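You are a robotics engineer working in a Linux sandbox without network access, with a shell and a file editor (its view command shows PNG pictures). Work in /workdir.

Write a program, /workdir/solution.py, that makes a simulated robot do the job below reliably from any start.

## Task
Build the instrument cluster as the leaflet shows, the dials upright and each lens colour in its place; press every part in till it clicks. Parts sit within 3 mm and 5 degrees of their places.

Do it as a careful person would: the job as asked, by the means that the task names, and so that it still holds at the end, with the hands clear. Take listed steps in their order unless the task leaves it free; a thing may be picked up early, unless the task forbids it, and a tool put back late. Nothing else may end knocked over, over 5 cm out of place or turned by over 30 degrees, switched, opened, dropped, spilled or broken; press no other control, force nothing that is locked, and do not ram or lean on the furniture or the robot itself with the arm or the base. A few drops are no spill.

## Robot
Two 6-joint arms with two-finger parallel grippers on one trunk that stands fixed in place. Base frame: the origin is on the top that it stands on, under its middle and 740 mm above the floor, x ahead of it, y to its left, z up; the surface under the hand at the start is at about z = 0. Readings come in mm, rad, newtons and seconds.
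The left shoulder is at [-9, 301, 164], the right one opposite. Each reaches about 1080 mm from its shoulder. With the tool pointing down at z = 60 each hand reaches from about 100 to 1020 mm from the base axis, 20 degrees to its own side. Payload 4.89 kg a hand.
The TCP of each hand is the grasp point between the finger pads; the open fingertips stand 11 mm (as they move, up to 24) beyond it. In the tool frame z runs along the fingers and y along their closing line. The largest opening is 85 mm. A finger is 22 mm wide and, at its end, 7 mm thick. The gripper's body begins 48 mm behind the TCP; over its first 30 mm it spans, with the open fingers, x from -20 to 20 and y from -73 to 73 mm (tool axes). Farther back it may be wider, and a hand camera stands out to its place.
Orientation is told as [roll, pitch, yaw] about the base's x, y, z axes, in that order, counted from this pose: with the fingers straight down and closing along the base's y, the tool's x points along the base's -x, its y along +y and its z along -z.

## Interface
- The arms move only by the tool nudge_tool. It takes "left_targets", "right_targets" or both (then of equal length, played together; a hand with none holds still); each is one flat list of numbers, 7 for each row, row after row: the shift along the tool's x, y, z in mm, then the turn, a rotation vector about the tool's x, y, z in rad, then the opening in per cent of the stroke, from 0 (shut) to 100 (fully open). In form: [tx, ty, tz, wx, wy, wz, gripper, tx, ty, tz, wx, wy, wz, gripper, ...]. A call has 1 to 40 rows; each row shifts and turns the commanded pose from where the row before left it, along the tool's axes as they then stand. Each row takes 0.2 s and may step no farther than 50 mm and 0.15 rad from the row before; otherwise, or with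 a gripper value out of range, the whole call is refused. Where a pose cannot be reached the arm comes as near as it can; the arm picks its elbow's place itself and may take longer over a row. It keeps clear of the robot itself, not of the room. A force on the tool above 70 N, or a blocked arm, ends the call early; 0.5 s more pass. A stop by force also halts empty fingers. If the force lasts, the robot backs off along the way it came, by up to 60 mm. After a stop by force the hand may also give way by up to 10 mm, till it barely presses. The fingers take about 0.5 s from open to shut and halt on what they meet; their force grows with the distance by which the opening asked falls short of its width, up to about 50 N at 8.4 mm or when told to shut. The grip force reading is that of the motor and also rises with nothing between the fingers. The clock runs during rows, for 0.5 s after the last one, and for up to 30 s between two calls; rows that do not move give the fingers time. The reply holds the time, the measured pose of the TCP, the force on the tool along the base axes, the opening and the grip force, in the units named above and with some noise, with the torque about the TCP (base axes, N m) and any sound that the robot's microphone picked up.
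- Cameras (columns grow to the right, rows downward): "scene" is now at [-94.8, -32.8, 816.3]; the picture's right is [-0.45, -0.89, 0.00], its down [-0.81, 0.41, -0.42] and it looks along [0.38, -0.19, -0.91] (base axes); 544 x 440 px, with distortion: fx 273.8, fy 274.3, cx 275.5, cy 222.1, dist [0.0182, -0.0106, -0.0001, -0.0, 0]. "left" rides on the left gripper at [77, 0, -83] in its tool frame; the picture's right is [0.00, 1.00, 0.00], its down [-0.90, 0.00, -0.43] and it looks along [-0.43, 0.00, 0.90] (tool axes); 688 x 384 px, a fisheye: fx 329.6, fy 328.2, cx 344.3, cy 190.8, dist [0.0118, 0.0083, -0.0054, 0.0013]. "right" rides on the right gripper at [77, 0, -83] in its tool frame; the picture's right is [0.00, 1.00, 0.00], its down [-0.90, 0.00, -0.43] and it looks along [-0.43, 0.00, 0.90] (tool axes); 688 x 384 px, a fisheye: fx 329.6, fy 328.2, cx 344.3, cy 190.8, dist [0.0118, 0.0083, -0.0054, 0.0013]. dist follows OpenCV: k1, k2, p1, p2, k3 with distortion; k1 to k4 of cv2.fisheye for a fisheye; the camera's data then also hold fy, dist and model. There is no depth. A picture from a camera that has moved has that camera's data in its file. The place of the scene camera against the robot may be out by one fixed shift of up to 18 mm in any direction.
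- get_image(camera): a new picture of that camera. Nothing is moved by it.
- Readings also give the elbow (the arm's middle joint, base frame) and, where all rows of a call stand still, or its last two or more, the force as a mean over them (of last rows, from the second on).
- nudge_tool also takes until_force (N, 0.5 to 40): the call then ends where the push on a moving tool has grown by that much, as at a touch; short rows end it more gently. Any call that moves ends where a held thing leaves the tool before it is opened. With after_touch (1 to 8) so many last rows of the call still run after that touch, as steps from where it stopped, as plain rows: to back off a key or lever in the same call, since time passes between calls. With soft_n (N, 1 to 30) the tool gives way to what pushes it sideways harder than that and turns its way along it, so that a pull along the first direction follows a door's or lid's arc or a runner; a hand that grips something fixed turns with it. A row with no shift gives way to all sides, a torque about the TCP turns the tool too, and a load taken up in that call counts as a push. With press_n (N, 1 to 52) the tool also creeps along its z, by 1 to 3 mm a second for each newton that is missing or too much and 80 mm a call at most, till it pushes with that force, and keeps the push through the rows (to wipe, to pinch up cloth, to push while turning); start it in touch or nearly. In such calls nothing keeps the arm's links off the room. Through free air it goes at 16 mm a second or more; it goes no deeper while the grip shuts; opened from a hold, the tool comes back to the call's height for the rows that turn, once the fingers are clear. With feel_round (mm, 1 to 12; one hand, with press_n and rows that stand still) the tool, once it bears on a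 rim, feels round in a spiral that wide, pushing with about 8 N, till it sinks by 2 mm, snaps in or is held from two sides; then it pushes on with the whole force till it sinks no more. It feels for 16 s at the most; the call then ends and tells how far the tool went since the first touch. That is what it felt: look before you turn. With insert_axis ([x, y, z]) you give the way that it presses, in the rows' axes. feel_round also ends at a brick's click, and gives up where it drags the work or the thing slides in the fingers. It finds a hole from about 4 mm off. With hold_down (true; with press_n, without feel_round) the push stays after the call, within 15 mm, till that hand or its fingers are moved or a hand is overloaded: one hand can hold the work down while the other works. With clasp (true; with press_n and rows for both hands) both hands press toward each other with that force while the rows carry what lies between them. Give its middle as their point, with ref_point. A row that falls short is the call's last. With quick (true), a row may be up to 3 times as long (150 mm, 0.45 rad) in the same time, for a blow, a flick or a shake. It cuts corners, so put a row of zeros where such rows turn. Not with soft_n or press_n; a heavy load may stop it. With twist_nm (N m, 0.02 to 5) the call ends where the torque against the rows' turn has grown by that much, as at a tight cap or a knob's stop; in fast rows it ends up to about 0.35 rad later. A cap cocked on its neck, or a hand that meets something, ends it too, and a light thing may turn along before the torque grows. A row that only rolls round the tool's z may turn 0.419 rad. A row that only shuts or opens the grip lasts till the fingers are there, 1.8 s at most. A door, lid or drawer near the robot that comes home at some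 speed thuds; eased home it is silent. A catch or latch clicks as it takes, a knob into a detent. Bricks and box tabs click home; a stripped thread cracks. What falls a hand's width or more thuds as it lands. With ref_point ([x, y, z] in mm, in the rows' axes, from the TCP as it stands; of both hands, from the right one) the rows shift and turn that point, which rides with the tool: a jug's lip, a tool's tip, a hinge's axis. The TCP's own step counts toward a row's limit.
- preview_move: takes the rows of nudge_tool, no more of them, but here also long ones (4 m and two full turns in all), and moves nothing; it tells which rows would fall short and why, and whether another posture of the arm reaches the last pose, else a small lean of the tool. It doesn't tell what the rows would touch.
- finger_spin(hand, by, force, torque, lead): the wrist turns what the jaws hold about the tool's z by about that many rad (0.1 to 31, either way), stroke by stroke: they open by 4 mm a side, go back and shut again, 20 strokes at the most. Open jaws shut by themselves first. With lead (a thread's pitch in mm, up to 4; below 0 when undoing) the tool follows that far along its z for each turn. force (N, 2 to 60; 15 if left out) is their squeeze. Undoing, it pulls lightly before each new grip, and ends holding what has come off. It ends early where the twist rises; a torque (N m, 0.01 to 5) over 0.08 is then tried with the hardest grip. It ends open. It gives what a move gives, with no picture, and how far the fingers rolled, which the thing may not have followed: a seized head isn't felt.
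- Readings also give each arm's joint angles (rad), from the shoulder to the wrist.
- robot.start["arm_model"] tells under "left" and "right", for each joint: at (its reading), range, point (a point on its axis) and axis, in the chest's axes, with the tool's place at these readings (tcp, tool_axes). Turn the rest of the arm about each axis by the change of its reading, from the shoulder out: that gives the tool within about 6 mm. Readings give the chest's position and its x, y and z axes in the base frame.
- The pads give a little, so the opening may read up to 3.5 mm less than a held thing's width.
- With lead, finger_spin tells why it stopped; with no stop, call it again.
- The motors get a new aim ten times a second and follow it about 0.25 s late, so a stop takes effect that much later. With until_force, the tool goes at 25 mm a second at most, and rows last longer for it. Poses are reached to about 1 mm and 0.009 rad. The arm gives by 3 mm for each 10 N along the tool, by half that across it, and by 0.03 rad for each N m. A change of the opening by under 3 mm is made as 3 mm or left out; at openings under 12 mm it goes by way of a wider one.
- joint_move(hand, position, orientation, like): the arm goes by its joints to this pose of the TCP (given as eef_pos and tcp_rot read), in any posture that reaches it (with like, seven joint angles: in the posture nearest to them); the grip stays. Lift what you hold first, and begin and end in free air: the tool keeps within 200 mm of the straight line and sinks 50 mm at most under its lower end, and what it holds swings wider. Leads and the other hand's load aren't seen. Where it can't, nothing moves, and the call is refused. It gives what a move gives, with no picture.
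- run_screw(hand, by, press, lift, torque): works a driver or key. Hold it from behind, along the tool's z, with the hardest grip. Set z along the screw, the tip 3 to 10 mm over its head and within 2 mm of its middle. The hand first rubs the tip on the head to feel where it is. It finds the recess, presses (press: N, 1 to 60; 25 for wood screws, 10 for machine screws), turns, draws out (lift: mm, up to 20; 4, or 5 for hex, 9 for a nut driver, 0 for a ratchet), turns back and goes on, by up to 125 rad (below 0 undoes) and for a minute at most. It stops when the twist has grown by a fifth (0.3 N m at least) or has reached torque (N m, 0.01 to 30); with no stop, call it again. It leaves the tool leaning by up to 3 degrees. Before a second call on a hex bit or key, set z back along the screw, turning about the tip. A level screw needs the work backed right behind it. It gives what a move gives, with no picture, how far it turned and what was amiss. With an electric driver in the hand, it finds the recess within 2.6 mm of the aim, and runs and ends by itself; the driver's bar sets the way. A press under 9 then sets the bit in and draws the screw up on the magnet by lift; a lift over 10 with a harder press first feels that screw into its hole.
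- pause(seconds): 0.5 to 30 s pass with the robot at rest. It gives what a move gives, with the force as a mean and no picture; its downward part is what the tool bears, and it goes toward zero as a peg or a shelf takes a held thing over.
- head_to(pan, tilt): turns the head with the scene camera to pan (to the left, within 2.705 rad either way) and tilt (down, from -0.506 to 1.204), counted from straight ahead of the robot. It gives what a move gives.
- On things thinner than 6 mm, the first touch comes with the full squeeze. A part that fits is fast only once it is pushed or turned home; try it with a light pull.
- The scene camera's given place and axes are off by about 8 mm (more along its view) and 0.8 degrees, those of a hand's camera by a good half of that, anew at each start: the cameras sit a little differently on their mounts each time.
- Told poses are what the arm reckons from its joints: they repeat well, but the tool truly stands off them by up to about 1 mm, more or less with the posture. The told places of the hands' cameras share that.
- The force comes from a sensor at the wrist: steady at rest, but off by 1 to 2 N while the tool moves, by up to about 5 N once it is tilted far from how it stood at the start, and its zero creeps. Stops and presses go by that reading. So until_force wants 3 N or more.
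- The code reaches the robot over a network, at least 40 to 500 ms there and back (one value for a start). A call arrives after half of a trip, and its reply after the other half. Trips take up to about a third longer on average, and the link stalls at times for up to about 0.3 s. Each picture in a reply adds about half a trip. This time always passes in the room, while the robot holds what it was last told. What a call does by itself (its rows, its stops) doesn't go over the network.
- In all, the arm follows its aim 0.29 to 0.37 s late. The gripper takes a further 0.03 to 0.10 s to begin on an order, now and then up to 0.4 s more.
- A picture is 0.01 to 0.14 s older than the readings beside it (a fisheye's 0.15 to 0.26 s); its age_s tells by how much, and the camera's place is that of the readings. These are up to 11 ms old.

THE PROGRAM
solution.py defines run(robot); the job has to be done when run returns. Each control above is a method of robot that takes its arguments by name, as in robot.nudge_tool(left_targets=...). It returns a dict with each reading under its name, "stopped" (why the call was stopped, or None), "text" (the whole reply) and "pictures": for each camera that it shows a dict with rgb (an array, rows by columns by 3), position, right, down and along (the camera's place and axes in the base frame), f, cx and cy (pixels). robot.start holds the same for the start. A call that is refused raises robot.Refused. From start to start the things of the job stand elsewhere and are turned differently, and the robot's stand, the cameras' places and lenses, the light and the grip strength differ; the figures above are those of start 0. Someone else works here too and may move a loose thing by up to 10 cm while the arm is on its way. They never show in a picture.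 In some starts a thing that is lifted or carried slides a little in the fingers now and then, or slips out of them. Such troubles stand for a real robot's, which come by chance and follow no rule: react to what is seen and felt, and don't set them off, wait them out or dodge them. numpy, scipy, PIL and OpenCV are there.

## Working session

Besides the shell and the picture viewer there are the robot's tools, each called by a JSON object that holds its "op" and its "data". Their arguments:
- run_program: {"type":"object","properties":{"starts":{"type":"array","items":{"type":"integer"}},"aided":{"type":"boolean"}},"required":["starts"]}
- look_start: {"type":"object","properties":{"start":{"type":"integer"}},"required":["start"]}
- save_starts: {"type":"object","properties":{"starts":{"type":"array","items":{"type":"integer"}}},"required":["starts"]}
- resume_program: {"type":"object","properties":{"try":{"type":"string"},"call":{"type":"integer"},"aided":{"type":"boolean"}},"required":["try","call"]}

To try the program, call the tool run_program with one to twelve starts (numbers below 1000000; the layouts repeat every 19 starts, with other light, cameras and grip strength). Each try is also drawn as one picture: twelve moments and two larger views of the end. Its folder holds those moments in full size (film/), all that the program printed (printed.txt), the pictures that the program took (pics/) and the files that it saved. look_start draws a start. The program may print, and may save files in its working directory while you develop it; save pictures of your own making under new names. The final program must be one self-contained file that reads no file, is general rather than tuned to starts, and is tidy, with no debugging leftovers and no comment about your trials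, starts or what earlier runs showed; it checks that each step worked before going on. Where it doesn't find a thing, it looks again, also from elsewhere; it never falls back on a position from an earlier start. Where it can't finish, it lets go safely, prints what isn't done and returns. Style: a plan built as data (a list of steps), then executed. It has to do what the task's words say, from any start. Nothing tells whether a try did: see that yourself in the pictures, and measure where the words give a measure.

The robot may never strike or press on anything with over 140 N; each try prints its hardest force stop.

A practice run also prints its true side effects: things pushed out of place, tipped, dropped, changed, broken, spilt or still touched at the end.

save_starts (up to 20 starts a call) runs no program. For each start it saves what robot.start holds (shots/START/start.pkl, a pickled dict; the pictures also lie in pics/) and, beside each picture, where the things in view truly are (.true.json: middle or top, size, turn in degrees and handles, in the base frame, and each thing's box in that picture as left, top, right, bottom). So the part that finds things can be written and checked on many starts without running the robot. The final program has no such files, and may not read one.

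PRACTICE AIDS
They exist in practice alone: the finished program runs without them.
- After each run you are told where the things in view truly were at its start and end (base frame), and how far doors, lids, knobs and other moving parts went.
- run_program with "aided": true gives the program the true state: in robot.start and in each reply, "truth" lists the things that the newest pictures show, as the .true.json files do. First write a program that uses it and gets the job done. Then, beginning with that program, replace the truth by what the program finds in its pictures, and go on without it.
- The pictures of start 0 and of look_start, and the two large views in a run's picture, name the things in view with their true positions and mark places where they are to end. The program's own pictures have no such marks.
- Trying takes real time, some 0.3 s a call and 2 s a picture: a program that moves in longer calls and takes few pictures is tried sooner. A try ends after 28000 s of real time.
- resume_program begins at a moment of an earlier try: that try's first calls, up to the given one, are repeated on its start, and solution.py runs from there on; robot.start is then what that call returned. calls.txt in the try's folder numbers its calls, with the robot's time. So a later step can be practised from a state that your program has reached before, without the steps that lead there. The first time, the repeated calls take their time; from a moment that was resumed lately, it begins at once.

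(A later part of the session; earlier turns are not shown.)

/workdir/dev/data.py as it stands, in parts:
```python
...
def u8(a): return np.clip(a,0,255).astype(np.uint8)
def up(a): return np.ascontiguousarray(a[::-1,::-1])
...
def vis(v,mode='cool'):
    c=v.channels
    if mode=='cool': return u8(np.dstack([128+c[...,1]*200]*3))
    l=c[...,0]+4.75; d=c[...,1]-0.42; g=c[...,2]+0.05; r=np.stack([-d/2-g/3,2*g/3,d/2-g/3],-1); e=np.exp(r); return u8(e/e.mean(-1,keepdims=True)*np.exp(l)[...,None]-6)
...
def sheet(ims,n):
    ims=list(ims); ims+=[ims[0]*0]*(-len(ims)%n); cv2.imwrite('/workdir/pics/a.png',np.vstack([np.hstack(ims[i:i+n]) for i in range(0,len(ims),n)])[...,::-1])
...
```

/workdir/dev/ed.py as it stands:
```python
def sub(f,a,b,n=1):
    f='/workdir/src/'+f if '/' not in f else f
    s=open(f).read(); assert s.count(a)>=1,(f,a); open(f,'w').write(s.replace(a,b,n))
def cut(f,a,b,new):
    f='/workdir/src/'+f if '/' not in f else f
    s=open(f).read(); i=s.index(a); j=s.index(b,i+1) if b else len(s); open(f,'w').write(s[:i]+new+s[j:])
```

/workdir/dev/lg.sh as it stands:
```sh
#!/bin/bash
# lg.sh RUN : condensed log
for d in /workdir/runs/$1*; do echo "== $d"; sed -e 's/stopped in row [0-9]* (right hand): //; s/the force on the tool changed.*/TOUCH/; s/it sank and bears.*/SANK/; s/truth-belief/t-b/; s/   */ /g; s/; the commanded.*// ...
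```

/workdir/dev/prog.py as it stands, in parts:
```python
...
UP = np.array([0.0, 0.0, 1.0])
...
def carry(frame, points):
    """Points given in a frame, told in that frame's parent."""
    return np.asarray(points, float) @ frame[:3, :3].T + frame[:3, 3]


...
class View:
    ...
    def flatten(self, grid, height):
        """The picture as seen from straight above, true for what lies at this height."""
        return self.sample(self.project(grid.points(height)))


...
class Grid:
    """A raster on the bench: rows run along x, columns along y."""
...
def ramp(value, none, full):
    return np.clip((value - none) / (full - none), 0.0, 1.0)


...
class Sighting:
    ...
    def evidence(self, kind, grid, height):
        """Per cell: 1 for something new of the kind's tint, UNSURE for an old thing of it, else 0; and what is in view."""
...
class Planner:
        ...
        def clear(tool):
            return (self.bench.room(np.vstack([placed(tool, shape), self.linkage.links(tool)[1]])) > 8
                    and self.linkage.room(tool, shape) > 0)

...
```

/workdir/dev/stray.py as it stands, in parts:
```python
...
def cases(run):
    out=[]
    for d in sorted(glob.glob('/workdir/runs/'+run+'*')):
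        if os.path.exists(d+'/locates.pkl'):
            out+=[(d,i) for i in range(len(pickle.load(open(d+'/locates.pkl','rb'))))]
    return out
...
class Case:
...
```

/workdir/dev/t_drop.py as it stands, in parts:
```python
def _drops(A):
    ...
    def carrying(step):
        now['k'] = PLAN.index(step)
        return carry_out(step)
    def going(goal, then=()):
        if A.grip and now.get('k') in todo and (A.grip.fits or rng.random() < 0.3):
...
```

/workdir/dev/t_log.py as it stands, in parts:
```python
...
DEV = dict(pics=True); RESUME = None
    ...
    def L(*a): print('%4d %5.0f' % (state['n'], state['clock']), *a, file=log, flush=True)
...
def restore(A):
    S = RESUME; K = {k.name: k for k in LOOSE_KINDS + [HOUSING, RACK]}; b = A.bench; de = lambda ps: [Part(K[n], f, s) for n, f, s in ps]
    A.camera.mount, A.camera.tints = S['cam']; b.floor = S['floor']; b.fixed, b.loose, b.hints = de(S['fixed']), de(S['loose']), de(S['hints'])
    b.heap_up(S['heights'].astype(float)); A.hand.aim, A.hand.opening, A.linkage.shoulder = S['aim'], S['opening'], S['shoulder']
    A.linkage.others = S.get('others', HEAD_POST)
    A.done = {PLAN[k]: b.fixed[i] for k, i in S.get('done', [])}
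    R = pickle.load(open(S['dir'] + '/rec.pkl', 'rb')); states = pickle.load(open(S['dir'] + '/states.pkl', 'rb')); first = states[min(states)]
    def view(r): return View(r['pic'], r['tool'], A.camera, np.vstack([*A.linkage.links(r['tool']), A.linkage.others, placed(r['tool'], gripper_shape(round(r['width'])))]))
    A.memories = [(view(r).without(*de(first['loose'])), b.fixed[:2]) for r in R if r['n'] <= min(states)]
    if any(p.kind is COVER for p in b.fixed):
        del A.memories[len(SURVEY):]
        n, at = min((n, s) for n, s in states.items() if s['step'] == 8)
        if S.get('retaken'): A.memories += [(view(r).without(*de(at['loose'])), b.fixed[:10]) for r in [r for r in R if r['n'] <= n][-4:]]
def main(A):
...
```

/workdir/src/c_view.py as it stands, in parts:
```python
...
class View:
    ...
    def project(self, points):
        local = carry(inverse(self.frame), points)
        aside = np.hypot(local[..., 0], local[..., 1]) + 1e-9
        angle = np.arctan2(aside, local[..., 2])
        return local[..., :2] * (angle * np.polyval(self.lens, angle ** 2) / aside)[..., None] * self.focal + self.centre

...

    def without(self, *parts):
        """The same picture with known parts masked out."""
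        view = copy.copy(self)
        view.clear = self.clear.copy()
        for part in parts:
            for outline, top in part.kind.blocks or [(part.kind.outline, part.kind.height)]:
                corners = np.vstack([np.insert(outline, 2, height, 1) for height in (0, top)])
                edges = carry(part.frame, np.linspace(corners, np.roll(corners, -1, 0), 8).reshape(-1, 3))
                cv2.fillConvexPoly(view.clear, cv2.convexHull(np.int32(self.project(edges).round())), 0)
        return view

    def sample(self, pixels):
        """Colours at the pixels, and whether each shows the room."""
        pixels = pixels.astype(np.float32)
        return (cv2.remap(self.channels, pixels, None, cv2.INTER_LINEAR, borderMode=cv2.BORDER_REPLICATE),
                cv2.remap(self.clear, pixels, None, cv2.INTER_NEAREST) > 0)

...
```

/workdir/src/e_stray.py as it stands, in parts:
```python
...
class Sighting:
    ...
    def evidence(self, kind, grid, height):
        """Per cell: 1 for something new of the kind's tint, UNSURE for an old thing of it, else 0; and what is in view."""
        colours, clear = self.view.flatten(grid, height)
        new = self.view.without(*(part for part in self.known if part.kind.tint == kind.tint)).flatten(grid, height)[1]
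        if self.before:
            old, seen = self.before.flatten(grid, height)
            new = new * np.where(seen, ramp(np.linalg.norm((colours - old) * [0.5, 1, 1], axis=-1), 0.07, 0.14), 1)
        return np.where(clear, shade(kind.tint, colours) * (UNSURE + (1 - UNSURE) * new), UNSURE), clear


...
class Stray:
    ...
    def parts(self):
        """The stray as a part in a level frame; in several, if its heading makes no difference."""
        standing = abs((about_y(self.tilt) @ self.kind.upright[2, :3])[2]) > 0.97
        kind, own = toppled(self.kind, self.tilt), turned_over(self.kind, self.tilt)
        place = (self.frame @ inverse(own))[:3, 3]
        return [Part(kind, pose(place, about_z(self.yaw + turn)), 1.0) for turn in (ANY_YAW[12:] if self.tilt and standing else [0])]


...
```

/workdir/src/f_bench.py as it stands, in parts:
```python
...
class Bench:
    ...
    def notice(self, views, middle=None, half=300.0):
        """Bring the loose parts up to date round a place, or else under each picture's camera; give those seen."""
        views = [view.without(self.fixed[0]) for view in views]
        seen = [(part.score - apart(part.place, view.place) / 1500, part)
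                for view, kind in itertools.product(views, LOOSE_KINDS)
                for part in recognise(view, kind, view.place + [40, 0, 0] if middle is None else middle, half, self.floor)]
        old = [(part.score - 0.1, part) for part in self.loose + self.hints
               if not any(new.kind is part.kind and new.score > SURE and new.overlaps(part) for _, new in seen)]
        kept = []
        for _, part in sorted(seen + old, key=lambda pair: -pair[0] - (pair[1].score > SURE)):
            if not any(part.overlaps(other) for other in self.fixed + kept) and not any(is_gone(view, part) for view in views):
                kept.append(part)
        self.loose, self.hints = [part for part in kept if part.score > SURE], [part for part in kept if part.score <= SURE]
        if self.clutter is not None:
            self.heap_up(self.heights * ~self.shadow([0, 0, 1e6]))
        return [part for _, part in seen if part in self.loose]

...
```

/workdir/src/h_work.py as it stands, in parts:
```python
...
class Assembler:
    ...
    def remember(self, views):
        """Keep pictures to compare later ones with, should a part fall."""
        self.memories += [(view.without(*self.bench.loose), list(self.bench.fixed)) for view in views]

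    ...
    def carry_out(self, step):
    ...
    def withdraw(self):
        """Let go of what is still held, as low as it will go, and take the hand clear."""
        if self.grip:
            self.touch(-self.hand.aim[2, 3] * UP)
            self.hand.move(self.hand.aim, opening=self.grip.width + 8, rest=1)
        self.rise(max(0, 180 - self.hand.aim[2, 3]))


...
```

```bash
cd /workdir; dev/lg.sh 036 | grep -v preview | head -60
```

```text
== /workdir/runs/036_start85
 329 0 STEP small bezel the right window
 329 0 LOCATE small bezel cpu 1
 387 782 LOCATED small bezel [ 8.1 -625.8 56.2] yaw -34 tilt 140 misfit 0.22 TRUE {'centre': [353.0, -297.0, 51.0], 'yaw': -52.0, 'tilt': 0, 'foot_top_z': [44.0, 58.0]} cpu 23
 387 782 SAY The small bezel for the right window: the hand cannot get at it.
 388 786 LOCATE small bezel cpu 23
 428 853 LOCATED small bezel [ 591.2 -426.5 59.1] yaw -173 tilt 145 misfit 0.59 TRUE {'centre': [353.0, -297.0, 51.0], 'yaw': -52.0, 'tilt': 0, 'foot_top_z': [44.0, 58.0]} cpu 44
 428 853 SAY The small bezel for the right window: the hand cannot get at it.
 429 857 LOCATE small bezel cpu 44
 470 926 SAY The small bezel for the right window: it is not to be found.
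 471 928 SURVEY
 508 966 SAY The small bezel for the right window: it is not to be seen.
 509 984 LOCATE small bezel cpu 80
 545 1025 LOCATED small bezel [ 565.8 -506.6 68.8] yaw 85 tilt 68 misfit 0.00 TRUE {'centre': [353.0, -297.0, 51.0], 'yaw': -52.0, 'tilt': 0, 'foot_top_z': [44.0, 58.0]} cpu 98
 545 1025 SAY The small bezel for the right window: the hand cannot get at it.
 546 1044 LOCATE small bezel cpu 98
 582 1086 LOCATED small bezel [ 569.3 -511.6 31.6] yaw -45 tilt 106 misfit 0.00 TRUE {'centre': [353.0, -297.0, 51.0], 'yaw': -52.0, 'tilt': 0, 'foot_top_z': [44.0, 58.0]} cpu 118
 582 1086 SAY The small bezel for the right window: the hand cannot get at it.
 583 1107 LOCATE small bezel cpu 118
 619 1149 LOCATED small bezel [ 573.4 -512. 38.3] yaw -140 tilt 96 misfit 0.00 TRUE {'centre': [353.0, -297.0, 51.0], 'yaw': -52.0, 'tilt': 0, 'foot_top_z': [44.0, 58.0]} cpu 139
 619 1149 SAY The small bezel for the right window: the hand cannot get at it.
 620 1170 LOCATE small bezel cpu 139
 656 1212 LOCATED small bezel [ 553.6 -509.4 40.2] yaw 73 tilt 64 misfit 0.00 TRUE {'centre': [353.0, -297.0, 51.0], 'yaw': -52.0, 'tilt': 0, 'foot_top_z': [44.0, 58.0]} cpu 162
 665 1252 {'until_force': 5} [ 552.8 -511. 86.3] F [1. 0. 0.] w 62.4 [] TOUCH
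 665 1252 SAY The small bezel for the right window: the fingers came down on something.
 666 1253 LOCATE small bezel cpu 162
 702 1296 LOCATED small bezel [ 604.8 -511.9 35.3] yaw 53 tilt 109 misfit 0.00 TRUE {'centre': [353.0, -297.0, 51.0], 'yaw': -52.0, 'tilt': 0, 'foot_top_z': [44.0, 58.0]} cpu 186
 702 1296 SAY The small bezel for the right window: the hand cannot get at it.
 703 1320 LOCATE small bezel cpu 186
 739 1362 LOCATED small bezel [ 603.6 -516.1 31.3] yaw 156 tilt 70 misfit 0.00 TRUE {'centre': [353.0, -297.0, 51.0], 'yaw': -52.0, 'tilt': 0, 'foot_top_z': [44.0, 58.0]} cpu 209
 739 1362 SAY The small bezel for the right window: the hand cannot get at it.
 740 1386 LOCATE small bezel cpu 209
 776 1428 LOCATED small bezel [ 620.3 -511.9 33.7] yaw -125 tilt 128 misfit 0.00 TRUE {'centre': [353.0, -297.0, 51.0], 'yaw': -52.0, 'tilt': 0, 'foot_top_z': [44.0, 58.0]} cpu 233
 776 1428 SAY The small bezel for the right window: the hand cannot get at it.
 777 1452 LOCATE small bezel cpu 233
 813 1494 LOCATED small bezel [ 602.9 -516. 54.8] yaw 119 tilt 152 misfit 0.00 TRUE {'centre': [353.0, -297.0, 51.0], 'yaw': -52.0, 'tilt': 0, 'foot_top_z': [44.0, 58.0]} cpu 257
 813 1494 SAY The small bezel for the right window: the hand cannot get at it.
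 814 1519 SAY Stopped: the small bezel would not go into the right window.
 815 1520 SAY Not done: the small bezel is not in the right window.
 815 1520 SAY calls 815 clock 1519.8 cpu 257
```

```bash
cd /workdir/dev; cat > v.py <<'P'
from stray import *
d,i=cases('036')[0]; c=Case(d,i); print(len(c.again),c.truth)
grid=Grid((-60,-820),(620,240),3.0); ims=[]
for s in c.sightings[:3]+c.sightings[6:8]:
    ev,cl=s.evidence(c.kind,grid,30); col,_=s.view.flatten(grid,30); old,seen=s.before.flatten(grid,30)
    v=copy.copy(s.view); v.channels=col; a=vis(v,'rgb')*cl[...,None]; v.channels=old; b=vis(v,'rgb')*seen[...,None]
    ims+=[up(u8(b)),up(u8(a)),up(u8(np.dstack([ev*255]*3)))]
sheet(ims,3)
P
python3 v.py; sed -n '1,3p;336,342p' ../runs/036_start85/calls.txt
```

```text
9 {'name': 'small bezel', 'centre': [353.0, -297.0, 51.0], 'size': [48.0, 48.0, 14.0], 'yaw': -52.0, 'tilt': 0, 'foot_top_z': [44.0, 58.0]}
1 5.2 s nudge_tool
2 6.2 s nudge_tool
3 6.3 s preview_move
336 677.2 s nudge_tool
337 678.6 s nudge_tool
338 678.9 s preview_move
339 682.9 s nudge_tool
340 683.9 s preview_move
341 687.6 s nudge_tool
342 688.6 s nudge_tool
```

View /workdir/pics/a.png

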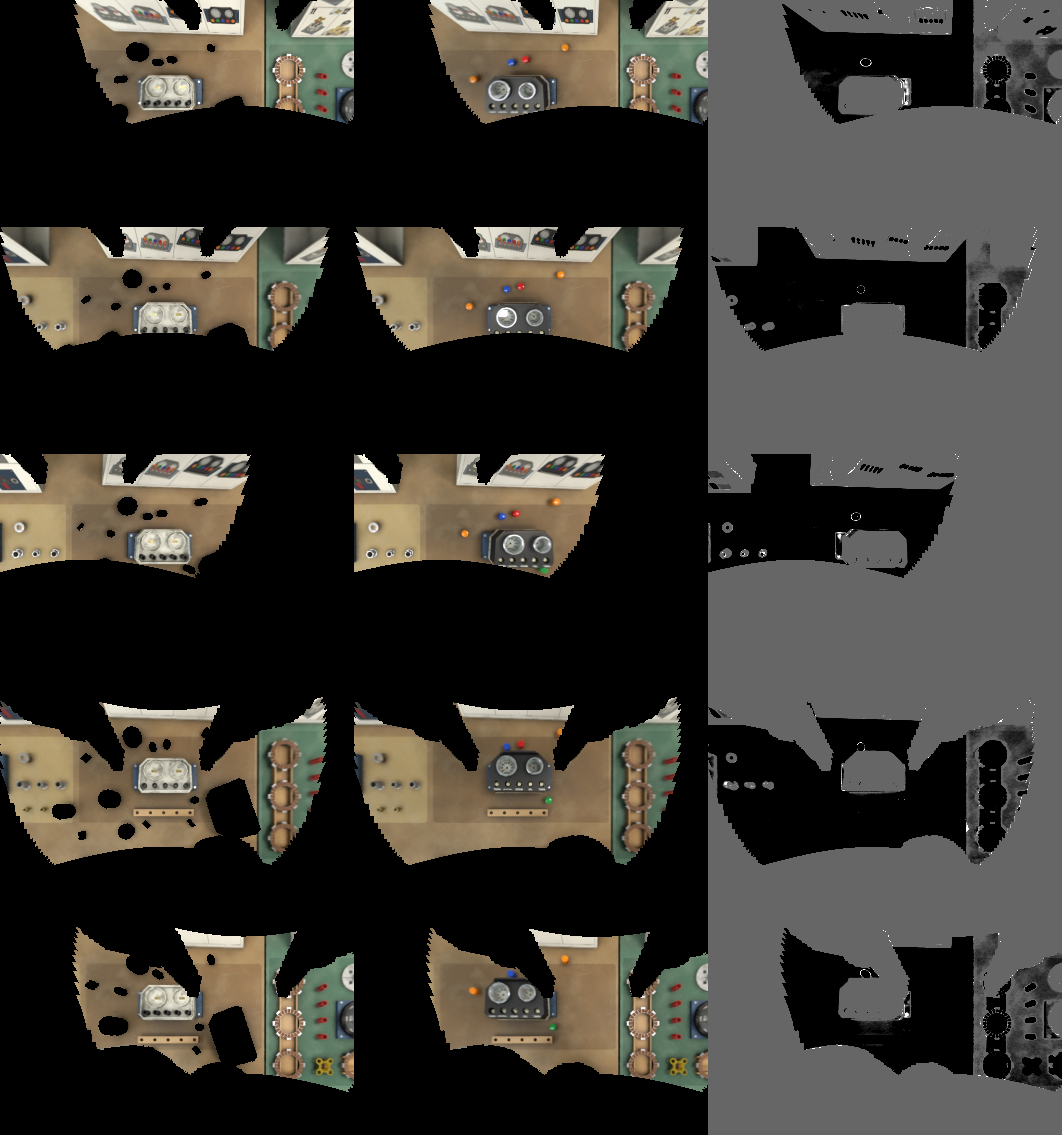

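```bash
cd /workdir/dev; python3 - <<'P'
from ed import *
cut('c_view.py',"    def without(self, *parts):","    def sample(self",'''    def covered(self, parts):
        """Mask of the pixels in front of known parts."""
        mask = np.zeros_like(self.clear)
        for part in parts:
            for outline, top in part.kind.blocks or [(part.kind.outline, part.kind.height)]:
                corners = np.vstack([np.insert(outline, 2, height, 1) for height in (0, top)])
                edges = carry(part.frame, np.linspace(corners, np.roll(corners, -1, 0), 8).reshape(-1, 3))
                cv2.fillConvexPoly(mask, cv2.convexHull(np.int32(self.project(edges).round())), 1)
        return mask

    def altered(self, **changes):
        view = copy.copy(self)
        vars(view).update(changes)
        return view

    def without(self, parts):
        """The same picture with known parts masked out."""
        return self.altered(clear=self.clear & ~self.covered(parts))

    def bared(self, parts):
        """The same picture with bare bench in the place of known parts."""
        return self.altered(channels=self.channels * (1 - cv2.dilate(self.covered(parts), None, iterations=2))[..., None])

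''')
sub('f_bench.py',"view.without(self.fixed[0])","view.without(self.fixed[:1])")
sub('h_work.py',"(view.without(*self.bench.loose), list","(view.bared(self.bench.loose), list")
cut('e_stray.py',"        new = self.view.without(","        return np.where(clear","""        new = self.view.without([part for part in self.known if part.kind.tint == kind.tint]).flatten(grid, height)[1]
        if self.before:
            (low, seen), (high, _) = (self.before.altered(channels=spread(self.before.channels, None)).flatten(grid, height)
                                      for spread in (cv2.erode, cv2.dilate))
            change = np.linalg.norm((colours - np.clip(colours, low, high)) * [0.5, 1, 1], axis=-1)
            new = new * seen * ramp(change, 0.04, 0.1)
""")
f='/workdir/dev/t_log.py'
sub(f,"view(r).without(*de(first['loose']))","view(r).bared(de(first['loose']))")
sub(f,"view(r).without(*de(at['loose']))","view(r).bared(de(at['loose']))")
sub('/workdir/dev/t_drop.py',"""        return carry_out(step)
""","""        try: carry_out(step)
        except Trouble as t:
            L('GAVE UP', t); A.done[step] = A.bench.fixed[0]; A.astray.clear()
            if A.grip: A.withdraw(); A.grip = A.kind = None
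""")
P
cat > /tmp/x2.py <<'P'
TRIES = 7; DEV.update(drops=4)
P
cd ..; dev/build.sh dev/t_log.py dev/t_drop.py /tmp/x2.py
```

```text
1803 solution.py
```

{"op": "run_program", "data": {"starts": [20,21,23,25,26,28], "aided": true}}

```text
start 20: the program ran to its end; ended at 6799 s after 3858 calls; force stops 9, the hardest at 103 N; side effects: ic lens4 on the floor; picture: runs/037_start20/film.png
truly, at the start (base frame, mm): warning bulb middle [372.0, -549.0, 6.0], turned 87.0 degrees; warning bulb middle [137.0, -163.0, 6.0], turned -65.0 degrees; warning bulb middle [178.0, -226.0, 6.0], turned 170.0 degrees; warning bulb middle [222.0, -374.0, 6.0], turned 46.0 degrees; warning bulb middle [131.0, -326.0, 6.0], turned -70.0 degrees; speedometer middle [221.0, -161.0, 13.0], turned -116.0 degrees; fuel gauge middle [340.0, -258.0, 13.0], turned 54.0 degrees; cluster cover middle [107.0, -567.0, 20.0], turned 175.0 degrees; large bezel middle [338.0, -163.0, 7.0], turned 163.0 degrees; small bezel middle [387.0, -409.0, 7.0], turned -114.0 degrees; orange lens middle [124.0, -281.0, 8.0], turned -69.0 degrees; green lens middle [345.0, -588.0, 8.0], turned -179.0 degrees; blue lens middle [268.0, -647.0, 8.0], turned 17.0 degrees; red lens middle [397.0, -659.0, 8.0], turned 10.0 degrees; orange lens middle [421.0, -545.0, 8.0], turned -163.0 degrees; footrest washer middle [348.0, 45.0, 12.0], turned -90.0 degrees
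truly, at the end (base frame, mm): warning bulb middle [257.0, -469.0, 32.0], turned 58.0 degrees; warning bulb middle [257.0, -373.0, 32.0], turned 62.0 degrees; warning bulb middle [257.0, -405.0, 32.0], turned 14.0 degrees; warning bulb middle [257.0, -341.0, 32.0], turned 46.0 degrees; warning bulb middle [257.0, -437.0, 32.0], turned 15.0 degrees; speedometer middle [306.0, -370.0, 29.0], turned -89.0 degrees; fuel gauge middle [257.0, -413.0, 57.0], turned -129.0 degrees; cluster cover middle [182.0, -536.0, 16.0], turned -89.0 degrees; large bezel middle [128.0, -329.0, 7.0], turned -73.0 degrees; small bezel middle [401.0, -301.0, 7.0], turned -114.0 degrees; orange lens middle [268.0, -453.0, 27.0], turned -2.0 degrees; green lens middle [399.0, -381.0, 8.0], turned -122.0 degrees; blue lens middle [255.0, -408.0, 78.0], turned 139.0 degrees; red lens middle [103.0, -723.0, 11.0], turned -109.0 degrees; orange lens middle [176.0, -513.0, -729.0], turned -57.0 degrees; leaflet middle [594.0, -425.0, 133.0], turned -93.0 degrees
at 70 N (the readings are from after the stop); the commanded pose is now the measured one.
The large bezel for the left window: the fingers came down on something.
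The large bezel for the left window: the fingers came down on something.
The large bezel for the left window: the fingers came down on something.
The large bezel for the left window: the fingers came down on something.
The large bezel for the left window: the fingers came down on something.
The small bezel for the right window: stopped in row 9 (right hand): the force on the tool passed its limit at 90 N (the readings are from after the stop); the commanded pose is now the measured one.
The small bezel for the right window: the fingers came down on something.
The small bezel for the right window: the fingers came down on something.
The small bezel for the right window: the fingers came down on something.
The small bezel for the right window: the fingers came down on something.
The small bezel for the right window: the fingers came down on something.
The green lens for hole 2: it does not enter.
The red lens for hole 4: stopped in row 19 (right hand): the force on the tool passed its limit at 70 N (the readings are from after the stop); the commanded pose is now the measured one.
The red lens for hole 4: it does not enter.
The red lens for hole 4: stopped in row 7 (right hand): the arm was blocked (upper arm on something outside); the commanded pose is now the measured one.
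The red lens for hole 4: stopped in row 5 (right hand): the arm was blocked; the commanded pose is now the measured one.
The red lens for hole 4: stopped in row 7 (right hand): the arm was blocked (upper arm on something outside); the commanded pose is now the measured one.
The orange lens for hole 1: the fingers closed to 0 mm instead of 22.
The orange lens for hole 1: it did not click.
The orange lens for hole 1: it is not to be found.
The orange lens for hole 1: it did not click.
The blue lens for hole 3: stopped in row 16 (right hand): the force on the tool passed its limit at 94 N (the readings are from after the stop); the commanded pose is now the measured one.
The blue lens for hole 3: it does not enter.
The blue lens for hole 3: it does not enter.
The orange lens for hole 5: it did not click.
The orange lens for hole 5: it is not to be found.
The orange lens for hole 5: it does not enter.
The orange lens for hole 5: it is not to be found.
The orange lens for hole 5: it did not click.
calls 3858 clock 6799.4 cpu 1132

start 21: the program ran to its end; ended at 3001 s after 1670 calls; force stops 0; side effects: none; picture: runs/037_start21/film.png
truly, at the start (base frame, mm): warning bulb middle [472.0, -354.0, 6.0], turned 105.0 degrees; warning bulb middle [422.0, -107.0, 6.0], turned 116.0 degrees; warning bulb middle [420.0, -185.0, 6.0], turned -116.0 degrees; warning bulb middle [398.0, -23.0, 6.0], turned 162.0 degrees; warning bulb middle [279.0, -321.0, 6.0], turned 104.0 degrees; speedometer middle [197.0, -91.0, 13.0], turned -88.0 degrees; fuel gauge middle [492.0, 24.0, 13.0], turned -100.0 degrees; cluster cover middle [252.0, -460.0, 20.0], turned 123.0 degrees; large bezel middle [250.0, 8.0, 7.0], turned -43.0 degrees; small bezel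 middle [324.0, -96.0, 7.0], turned -130.0 degrees; orange lens middle [423.0, -241.0, 8.0], turned -146.0 degrees; green lens middle [477.0, -296.0, 8.0], turned 73.0 degrees; blue lens middle [157.0, -214.0, 8.0], turned 38.0 degrees; red lens middle [508.0, -504.0, 8.0], turned 154.0 degrees; orange lens middle [435.0, -403.0, 8.0], turned -113.0 degrees; friction plate middle [408.0, -635.0, 12.0], turned -90.0 degrees
truly, at the end (base frame, mm): warning bulb middle [307.0, -255.0, 32.0], turned 59.0 degrees; warning bulb middle [307.0, -319.0, 32.0], turned 60.0 degrees; warning bulb middle [307.0, -223.0, 32.0], turned -110.0 degrees; warning bulb middle [307.0, -287.0, 32.0], turned 58.0 degrees; warning bulb middle [307.0, -191.0, 32.0], turned 60.0 degrees; speedometer middle [356.0, -220.0, 29.0], turned -90.0 degrees; fuel gauge middle [356.0, -297.0, 29.0], turned -89.0 degrees; cluster cover middle [339.0, -255.0, 42.0], turned -90.0 degrees; large bezel middle [354.0, -220.0, 51.0], turned -66.0 degrees; small bezel middle [354.0, -297.0, 50.0], turned -156.0 degrees; orange lens middle [307.0, -191.0, 51.0], turned -86.0 degrees; green lens middle [307.0, -223.0, 51.0], turned 87.0 degrees; blue lens middle [462.0, -261.0, 11.0], turned -7.0 degrees; red lens middle [307.0, -287.0, 51.0], turned -175.0 degrees; orange lens middle [308.0, -319.0, 51.0], turned -158.0 degrees; leaflet middle [628.0, -243.0, 133.0], turned -88.0 degrees
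The bulb for socket 2: the fingers closed to 0 mm instead of 24.
The bulb for socket 2: the held thing left the tool.
The speedometer for the left well: the held thing left the tool.
The fuel gauge for the right well: stopped in row 15 (right hand): the held thing left the tool; the commanded pose is now the measured one.
The large bezel for the left window: the held thing left the tool.
The large bezel for the left window: the fingers closed to 0 mm instead of 58.
The large bezel for the left window: the fingers closed to 0 mm instead of 58.
The large bezel for the left window: the fingers closed to 0 mm instead of 58.
The large bezel for the left window: the hand cannot get at it.
The large bezel for the left window: the hand cannot get at it.
The large bezel for the left window: the fingers closed to 0 mm instead of 58.
The blue lens for hole 3: the held thing left the tool.
The blue lens for hole 3: it is not to be found.
The blue lens for hole 3: it is not to be seen.
The blue lens for hole 3: it is not to be found.
calls 1670 clock 3000.6 cpu 549

start 23: the program did not end by itself; ended at 2039 s after 962 calls; force stops 0; side effects: none; picture: runs/037_start23/film.png
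truly, at the start (base frame, mm): warning bulb middle [473.0, -341.0, 6.0], turned -93.0 degrees; warning bulb middle [439.0, -194.0, 6.0], turned 142.0 degrees; warning bulb middle [105.0, -231.0, 6.0], turned -17.0 degrees; warning bulb middle [155.0, -270.0, 6.0], turned -141.0 degrees; warning bulb middle [187.0, -107.0, 6.0], turned 96.0 degrees; speedometer middle [226.0, 12.0, 13.0], turned -152.0 degrees; fuel gauge middle [316.0, 4.0, 13.0], turned 137.0 degrees; cluster cover middle [296.0, -454.0, 20.0], turned -98.0 degrees; large bezel middle [440.0, -70.0, 7.0], turned 114.0 degrees; small bezel middle [98.0, -169.0, 7.0], turned -138.0 degrees; orange lens middle [319.0, -70.0, 8.0], turned -90.0 degrees; green lens middle [167.0, -513.0, 8.0], turned -13.0 degrees; blue lens middle [256.0, -332.0, 8.0], turned 113.0 degrees; red lens middle [455.0, -271.0, 8.0], turned -29.0 degrees; orange lens middle [447.0, -436.0, 8.0], turned -110.0 degrees; clutch spring middle [285.0, -741.0, 12.0], turned -90.0 degrees
truly, at the end (base frame, mm): warning bulb middle [307.0, -319.0, 32.0], turned 58.0 degrees; warning bulb middle [340.0, -215.0, 22.0], turned -84.0 degrees; warning bulb middle [105.0, -231.0, 6.0], turned -17.0 degrees; warning bulb middle [155.0, -270.0, 6.0], turned -141.0 degrees; warning bulb middle [312.0, -269.0, 22.0], turned 116.0 degrees; speedometer middle [226.0, 12.0, 13.0], turned -152.0 degrees; fuel gauge middle [316.0, 4.0, 13.0], turned 137.0 degrees; cluster cover middle [296.0, -454.0, 20.0], turned -98.0 degrees; large bezel middle [440.0, -70.0, 7.0], turned 114.0 degrees; small bezel middle [98.0, -169.0, 7.0], turned -138.0 degrees; orange lens middle [319.0, -70.0, 8.0], turned -90.0 degrees; blue lens middle [256.0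, -332.0, 8.0], turned 113.0 degrees; red lens middle [455.0, -271.0, 8.0], turned -29.0 degrees; orange lens middle [447.0, -436.0, 8.0], turned -110.0 degrees; leaflet middle [623.0, -249.0, 133.0], turned -87.0 degrees; footrest nut middle [313.0, 85.0, 7.0], turned -90.0 degrees
The bulb for socket 4: the held thing left the tool.
The bulb for socket 4: the hand cannot get at it.
The bulb for socket 4: the fingers came down on something.
The bulb for socket 4: the hand cannot get at it.
The bulb for socket 4: the hand cannot get at it.
The bulb for socket 4: the hand cannot get at it.
The bulb for socket 3: the held thing left the tool.
The bulb for socket 3: the fingers came down on something.
The bulb for socket 3: the hand cannot get at it.
The bulb for socket 3: the hand cannot get at it.

start 25: the program ran to its end; ended at 3796 s after 2184 calls; force stops 0; side effects: none; picture: runs/037_start25/film.png
truly, at the start (base frame, mm): warning bulb middle [319.0, -131.0, 6.0], turned -156.0 degrees; warning bulb middle [416.0, -217.0, 6.0], turned 112.0 degrees; warning bulb middle [190.0, -336.0, 6.0], turned -8.0 degrees; warning bulb middle [256.0, -336.0, 6.0], turned -100.0 degrees; warning bulb middle [340.0, -565.0, 6.0], turned -85.0 degrees; speedometer middle [128.0, -113.0, 13.0], turned 83.0 degrees; fuel gauge middle [468.0, -259.0, 13.0], turned -172.0 degrees; cluster cover middle [218.0, -553.0, 20.0], turned -45.0 degrees; large bezel middle [449.0, -355.0, 7.0], turned 160.0 degrees; small bezel middle [320.0, -189.0, 7.0], turned 13.0 degrees; orange lens middle [455.0, -525.0, 8.0], turned 30.0 degrees; green lens middle [396.0, -529.0, 8.0], turned 12.0 degrees; blue lens middle [463.0, -572.0, 8.0], turned -109.0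 degrees; red lens middle [138.0, -309.0, 8.0], turned 129.0 degrees; orange lens middle [421.0, -613.0, 8.0], turned -105.0 degrees; clutch spring middle [337.0, -841.0, 12.0], turned -90.0 degrees
truly, at the end (base frame, mm): warning bulb middle [307.0, -387.0, 32.0], turned 57.0 degrees; warning bulb middle [315.0, -341.0, 22.0], turned 75.0 degrees; warning bulb middle [307.0, -355.0, 32.0], turned 60.0 degrees; warning bulb middle [307.0, -323.0, 32.0], turned 61.0 degrees; warning bulb middle [307.0, -419.0, 32.0], turned 58.0 degrees; speedometer middle [356.0, -320.0, 29.0], turned -89.0 degrees; fuel gauge middle [356.0, -397.0, 29.0], turned -90.0 degrees; cluster cover middle [339.0, -355.0, 42.0], turned -90.0 degrees; large bezel middle [354.0, -320.0, 50.0], turned -172.0 degrees; small bezel middle [354.0, -397.0, 50.0], turned -17.0 degrees; orange lens middle [308.0, -291.0, 51.0], turned 0.0 degrees; green lens middle [307.0, -323.0, 51.0], turned 42.0 degrees; blue lens middle [307.0, -355.0, 51.0], turned -124.0 degrees; red lens middle [307.0, -387.0, 51.0], turned 175.0 degrees; orange lens middle [441.0, -461.0, 8.0], turned -170.0 degrees; leaflet middle [609.0, -383.0, 133.0], turned -91.0 degrees
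The bulb for socket 2: the held thing left the tool.
The bulb for socket 2: the hand cannot get at it.
The bulb for socket 2: the hand cannot get at it.
The bulb for socket 2: the hand cannot get at it.
The bulb for socket 2: it is not to be found.
The bulb for socket 1: it is never where it was seen.
The bulb for socket 1: it is never where it was seen.
The bulb for socket 1: it is never where it was seen.
The bulb for socket 1: it is never where it was seen.
The bulb for socket 1: the hand cannot get at it.
The bulb for socket 1: the hand cannot get at it.
The bulb for socket 1: the hand cannot get at it.
The speedometer for the left well: the held thing left the tool.
The fuel gauge for the right well: the held thing left the tool.
The fuel gauge for the right well: stopped in row 5 (right hand): the held thing left the tool; the commanded pose is now the measured one.
The orange lens for hole 1: the held thing left the tool.
The orange lens for hole 1: it is not to be found.
The orange lens for hole 5: it does not enter.
The orange lens for hole 5: stopped in row 3 (right hand): the held thing left the tool; the commanded pose is now the measured one.
The orange lens for hole 5: it is not to be found.
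The orange lens for hole 5: it does not enter.
The orange lens for hole 5: it is not to be found.
calls 2184 clock 3795.9 cpu 665

start 26: the program ran to its end; ended at 2730 s after 1544 calls; force stops 0; side effects: none; picture: runs/037_start26/film.png
truly, at the start (base frame, mm): warning bulb middle [254.0, -77.0, 6.0], turned -51.0 degrees; warning bulb middle [257.0, -347.0, 6.0], turned 150.0 degrees; warning bulb middle [307.0, -102.0, 6.0], turned 29.0 degrees; warning bulb middle [169.0, -329.0, 6.0], turned -93.0 degrees; warning bulb middle [195.0, -386.0, 6.0], turned -102.0 degrees; speedometer middle [125.0, -21.0, 13.0], turned -143.0 degrees; fuel gauge middle [444.0, -109.0, 13.0], turned -24.0 degrees; cluster cover middle [280.0, -462.0, 20.0], turned -91.0 degrees; large bezel middle [118.0, -232.0, 7.0], turned -43.0 degrees; small bezel middle [432.0, -221.0, 7.0], turned -81.0 degrees; orange lens middle [442.0, -425.0, 8.0], turned -49.0 degrees; green lens middle [153.0, -384.0, 8.0], turned -134.0 degrees; blue lens middle [461.0, -301.0, 8.0], turned 42.0 degrees; red lens middle [272.0, -220.0, 8.0], turned -39.0 degrees; orange lens middle [429.0, -375.0, 8.0], turned 27.0 degrees; clutch spring middle [285.0, -741.0, 12.0], turned -90.0 degrees
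truly, at the end (base frame, mm): warning bulb middle [307.0, -255.0, 32.0], turned 59.0 degrees; warning bulb middle [307.0, -287.0, 32.0], turned -119.0 degrees; warning bulb middle [307.0, -319.0, 32.0], turned 60.0 degrees; warning bulb middle [184.0, -127.0, 12.0], turned -33.0 degrees; warning bulb middle [307.0, -223.0, 32.0], turned 60.0 degrees; speedometer middle [365.0, -59.0, 30.0], turned -89.0 degrees; fuel gauge middle [356.0, -297.0, 29.0], turned -90.0 degrees; cluster cover middle [339.0, -255.0, 42.0], turned -90.0 degrees; large bezel middle [354.0, -220.0, 50.0], turned -145.0 degrees; small bezel middle [354.0, -297.0, 50.0], turned -95.0 degrees; orange lens middle [307.0, -191.0, 51.0], turned 27.0 degrees; green lens middle [307.0, -223.0, 51.0], turned -180.0 degrees; blue lens middle [307.0, -255.0, 51.0], turned 102.0 degrees; red lens middle [307.0, -287.0, 51.0], turned -54.0 degrees; orange lens middle [307.0, -319.0, 51.0], turned -17.0 degrees; leaflet middle [623.0, -212.0, 133.0], turned -91.0 degrees
The bulb for socket 5: the held thing left the tool.
The bulb for socket 2: it is never where it was seen.
The bulb for socket 2: the held thing left the tool.
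The bulb for socket 2: it is not to be found.
The bulb for socket 1: it is never where it was seen.
The bulb for socket 1: it is never where it was seen.
The bulb for socket 1: it is never where it was seen.
The bulb for socket 1: the hand cannot get at it.
The speedometer for the left well: the held thing left the tool.
The speedometer for the left well: the hand cannot get at it.
The speedometer for the left well: the hand cannot get at it.
The speedometer for the left well: the hand cannot get at it.
The speedometer for the left well: the hand cannot get at it.
The speedometer for the left well: the hand cannot get at it.
calls 1544 clock 2730.4 cpu 485

start 28: the program did not end by itself; ended at 2276 s after 1303 calls; force stops 2, the hardest at 70 N; side effects: none; picture: runs/037_start28/film.png
truly, at the start (base frame, mm): warning bulb middle [185.0, -194.0, 6.0], turned 46.0 degrees; warning bulb middle [400.0, 0.0, 6.0], turned 134.0 degrees; warning bulb middle [188.0, -339.0, 6.0], turned 37.0 degrees; warning bulb middle [149.0, 13.0, 6.0], turned 3.0 degrees; speedometer middle [266.0, -82.0, 13.0], turned 173.0 degrees; fuel gauge middle [229.0, 63.0, 13.0], turned -147.0 degrees; cluster cover middle [231.0, -456.0, 20.0], turned 18.0 degrees; large bezel middle [466.0, -149.0, 7.0], turned 25.0 degrees; small bezel middle [163.0, -130.0, 7.0], turned -9.0 degrees; orange lens middle [480.0, -387.0, 8.0], turned 8.0 degrees; green lens middle [263.0, -348.0, 8.0], turned -143.0 degrees; blue lens middle [433.0, -216.0, 8.0], turned -178.0 degrees; red lens middle [442.0, -261.0, 8.0], turned -61.0 degrees; orange lens middle [379.0, -96.0, 8.0], turned 19.0 degrees; leaflet middle [625.0, -283.0, 133.0], turned -92.0 degrees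; footrest nut middle [313.0, 85.0, 7.0], turned -90.0 degrees
truly, at the end (base frame, mm): warning bulb middle [307.0, -191.0, 32.0], turned -28.0 degrees; warning bulb middle [307.0, -223.0, 32.0], turned 59.0 degrees; warning bulb middle [307.0, -255.0, 32.0], turned 60.0 degrees; warning bulb middle [307.0, -287.0, 32.0], turned 60.0 degrees; warning bulb middle [307.0, -319.0, 32.0], turned 58.0 degrees; speedometer middle [356.0, -220.0, 29.0], turned -90.0 degrees; fuel gauge middle [361.0, -280.0, 36.0], turned -110.0 degrees; cluster cover middle [340.0, -19.0, 20.0], turned 0.0 degrees; large bezel middle [481.0, -186.0, 7.0], turned 51.0 degrees; small bezel middle [163.0, -130.0, 7.0], turned -9.0 degrees; orange lens middle [480.0, -387.0, 8.0], turned 8.0 degrees; green lens middle [263.0, -348.0, 8.0], turned -143.0 degrees; blue lens middle [455.0, -242.0, 8.0], turned -164.0 degrees; red lens middle [442.0, -261.0, 8.0], turned -61.0 degrees; orange lens middle [379.0, -96.0, 8.0], turned 19.0 degrees; leaflet middle [646.0, -284.0, 133.0], turned -92.0 degrees
The fuel gauge for the right well: the held thing left the tool.
The fuel gauge for the right well: stopped in row 29 (right hand): the arm was blocked; the commanded pose is now the measured one.
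The fuel gauge for the right well: the hand cannot get at it.
The fuel gauge for the right well: the hand cannot get at it.
The fuel gauge for the right well: the hand cannot get at it.
The fuel gauge for the right well: the hand cannot get at it.
The fuel gauge for the right well: the hand cannot get at it.
The cover for the housing: it does not enter.
The cover for the housing: it is not to be found.
The cover for the housing: it does not enter.
The cover for the housing: it is not to be found.
The large bezel for the left window: the held thing left the tool.
The large bezel for the left window: the hand cannot get at it.
The large bezel for the left window: the hand cannot get at it.
```

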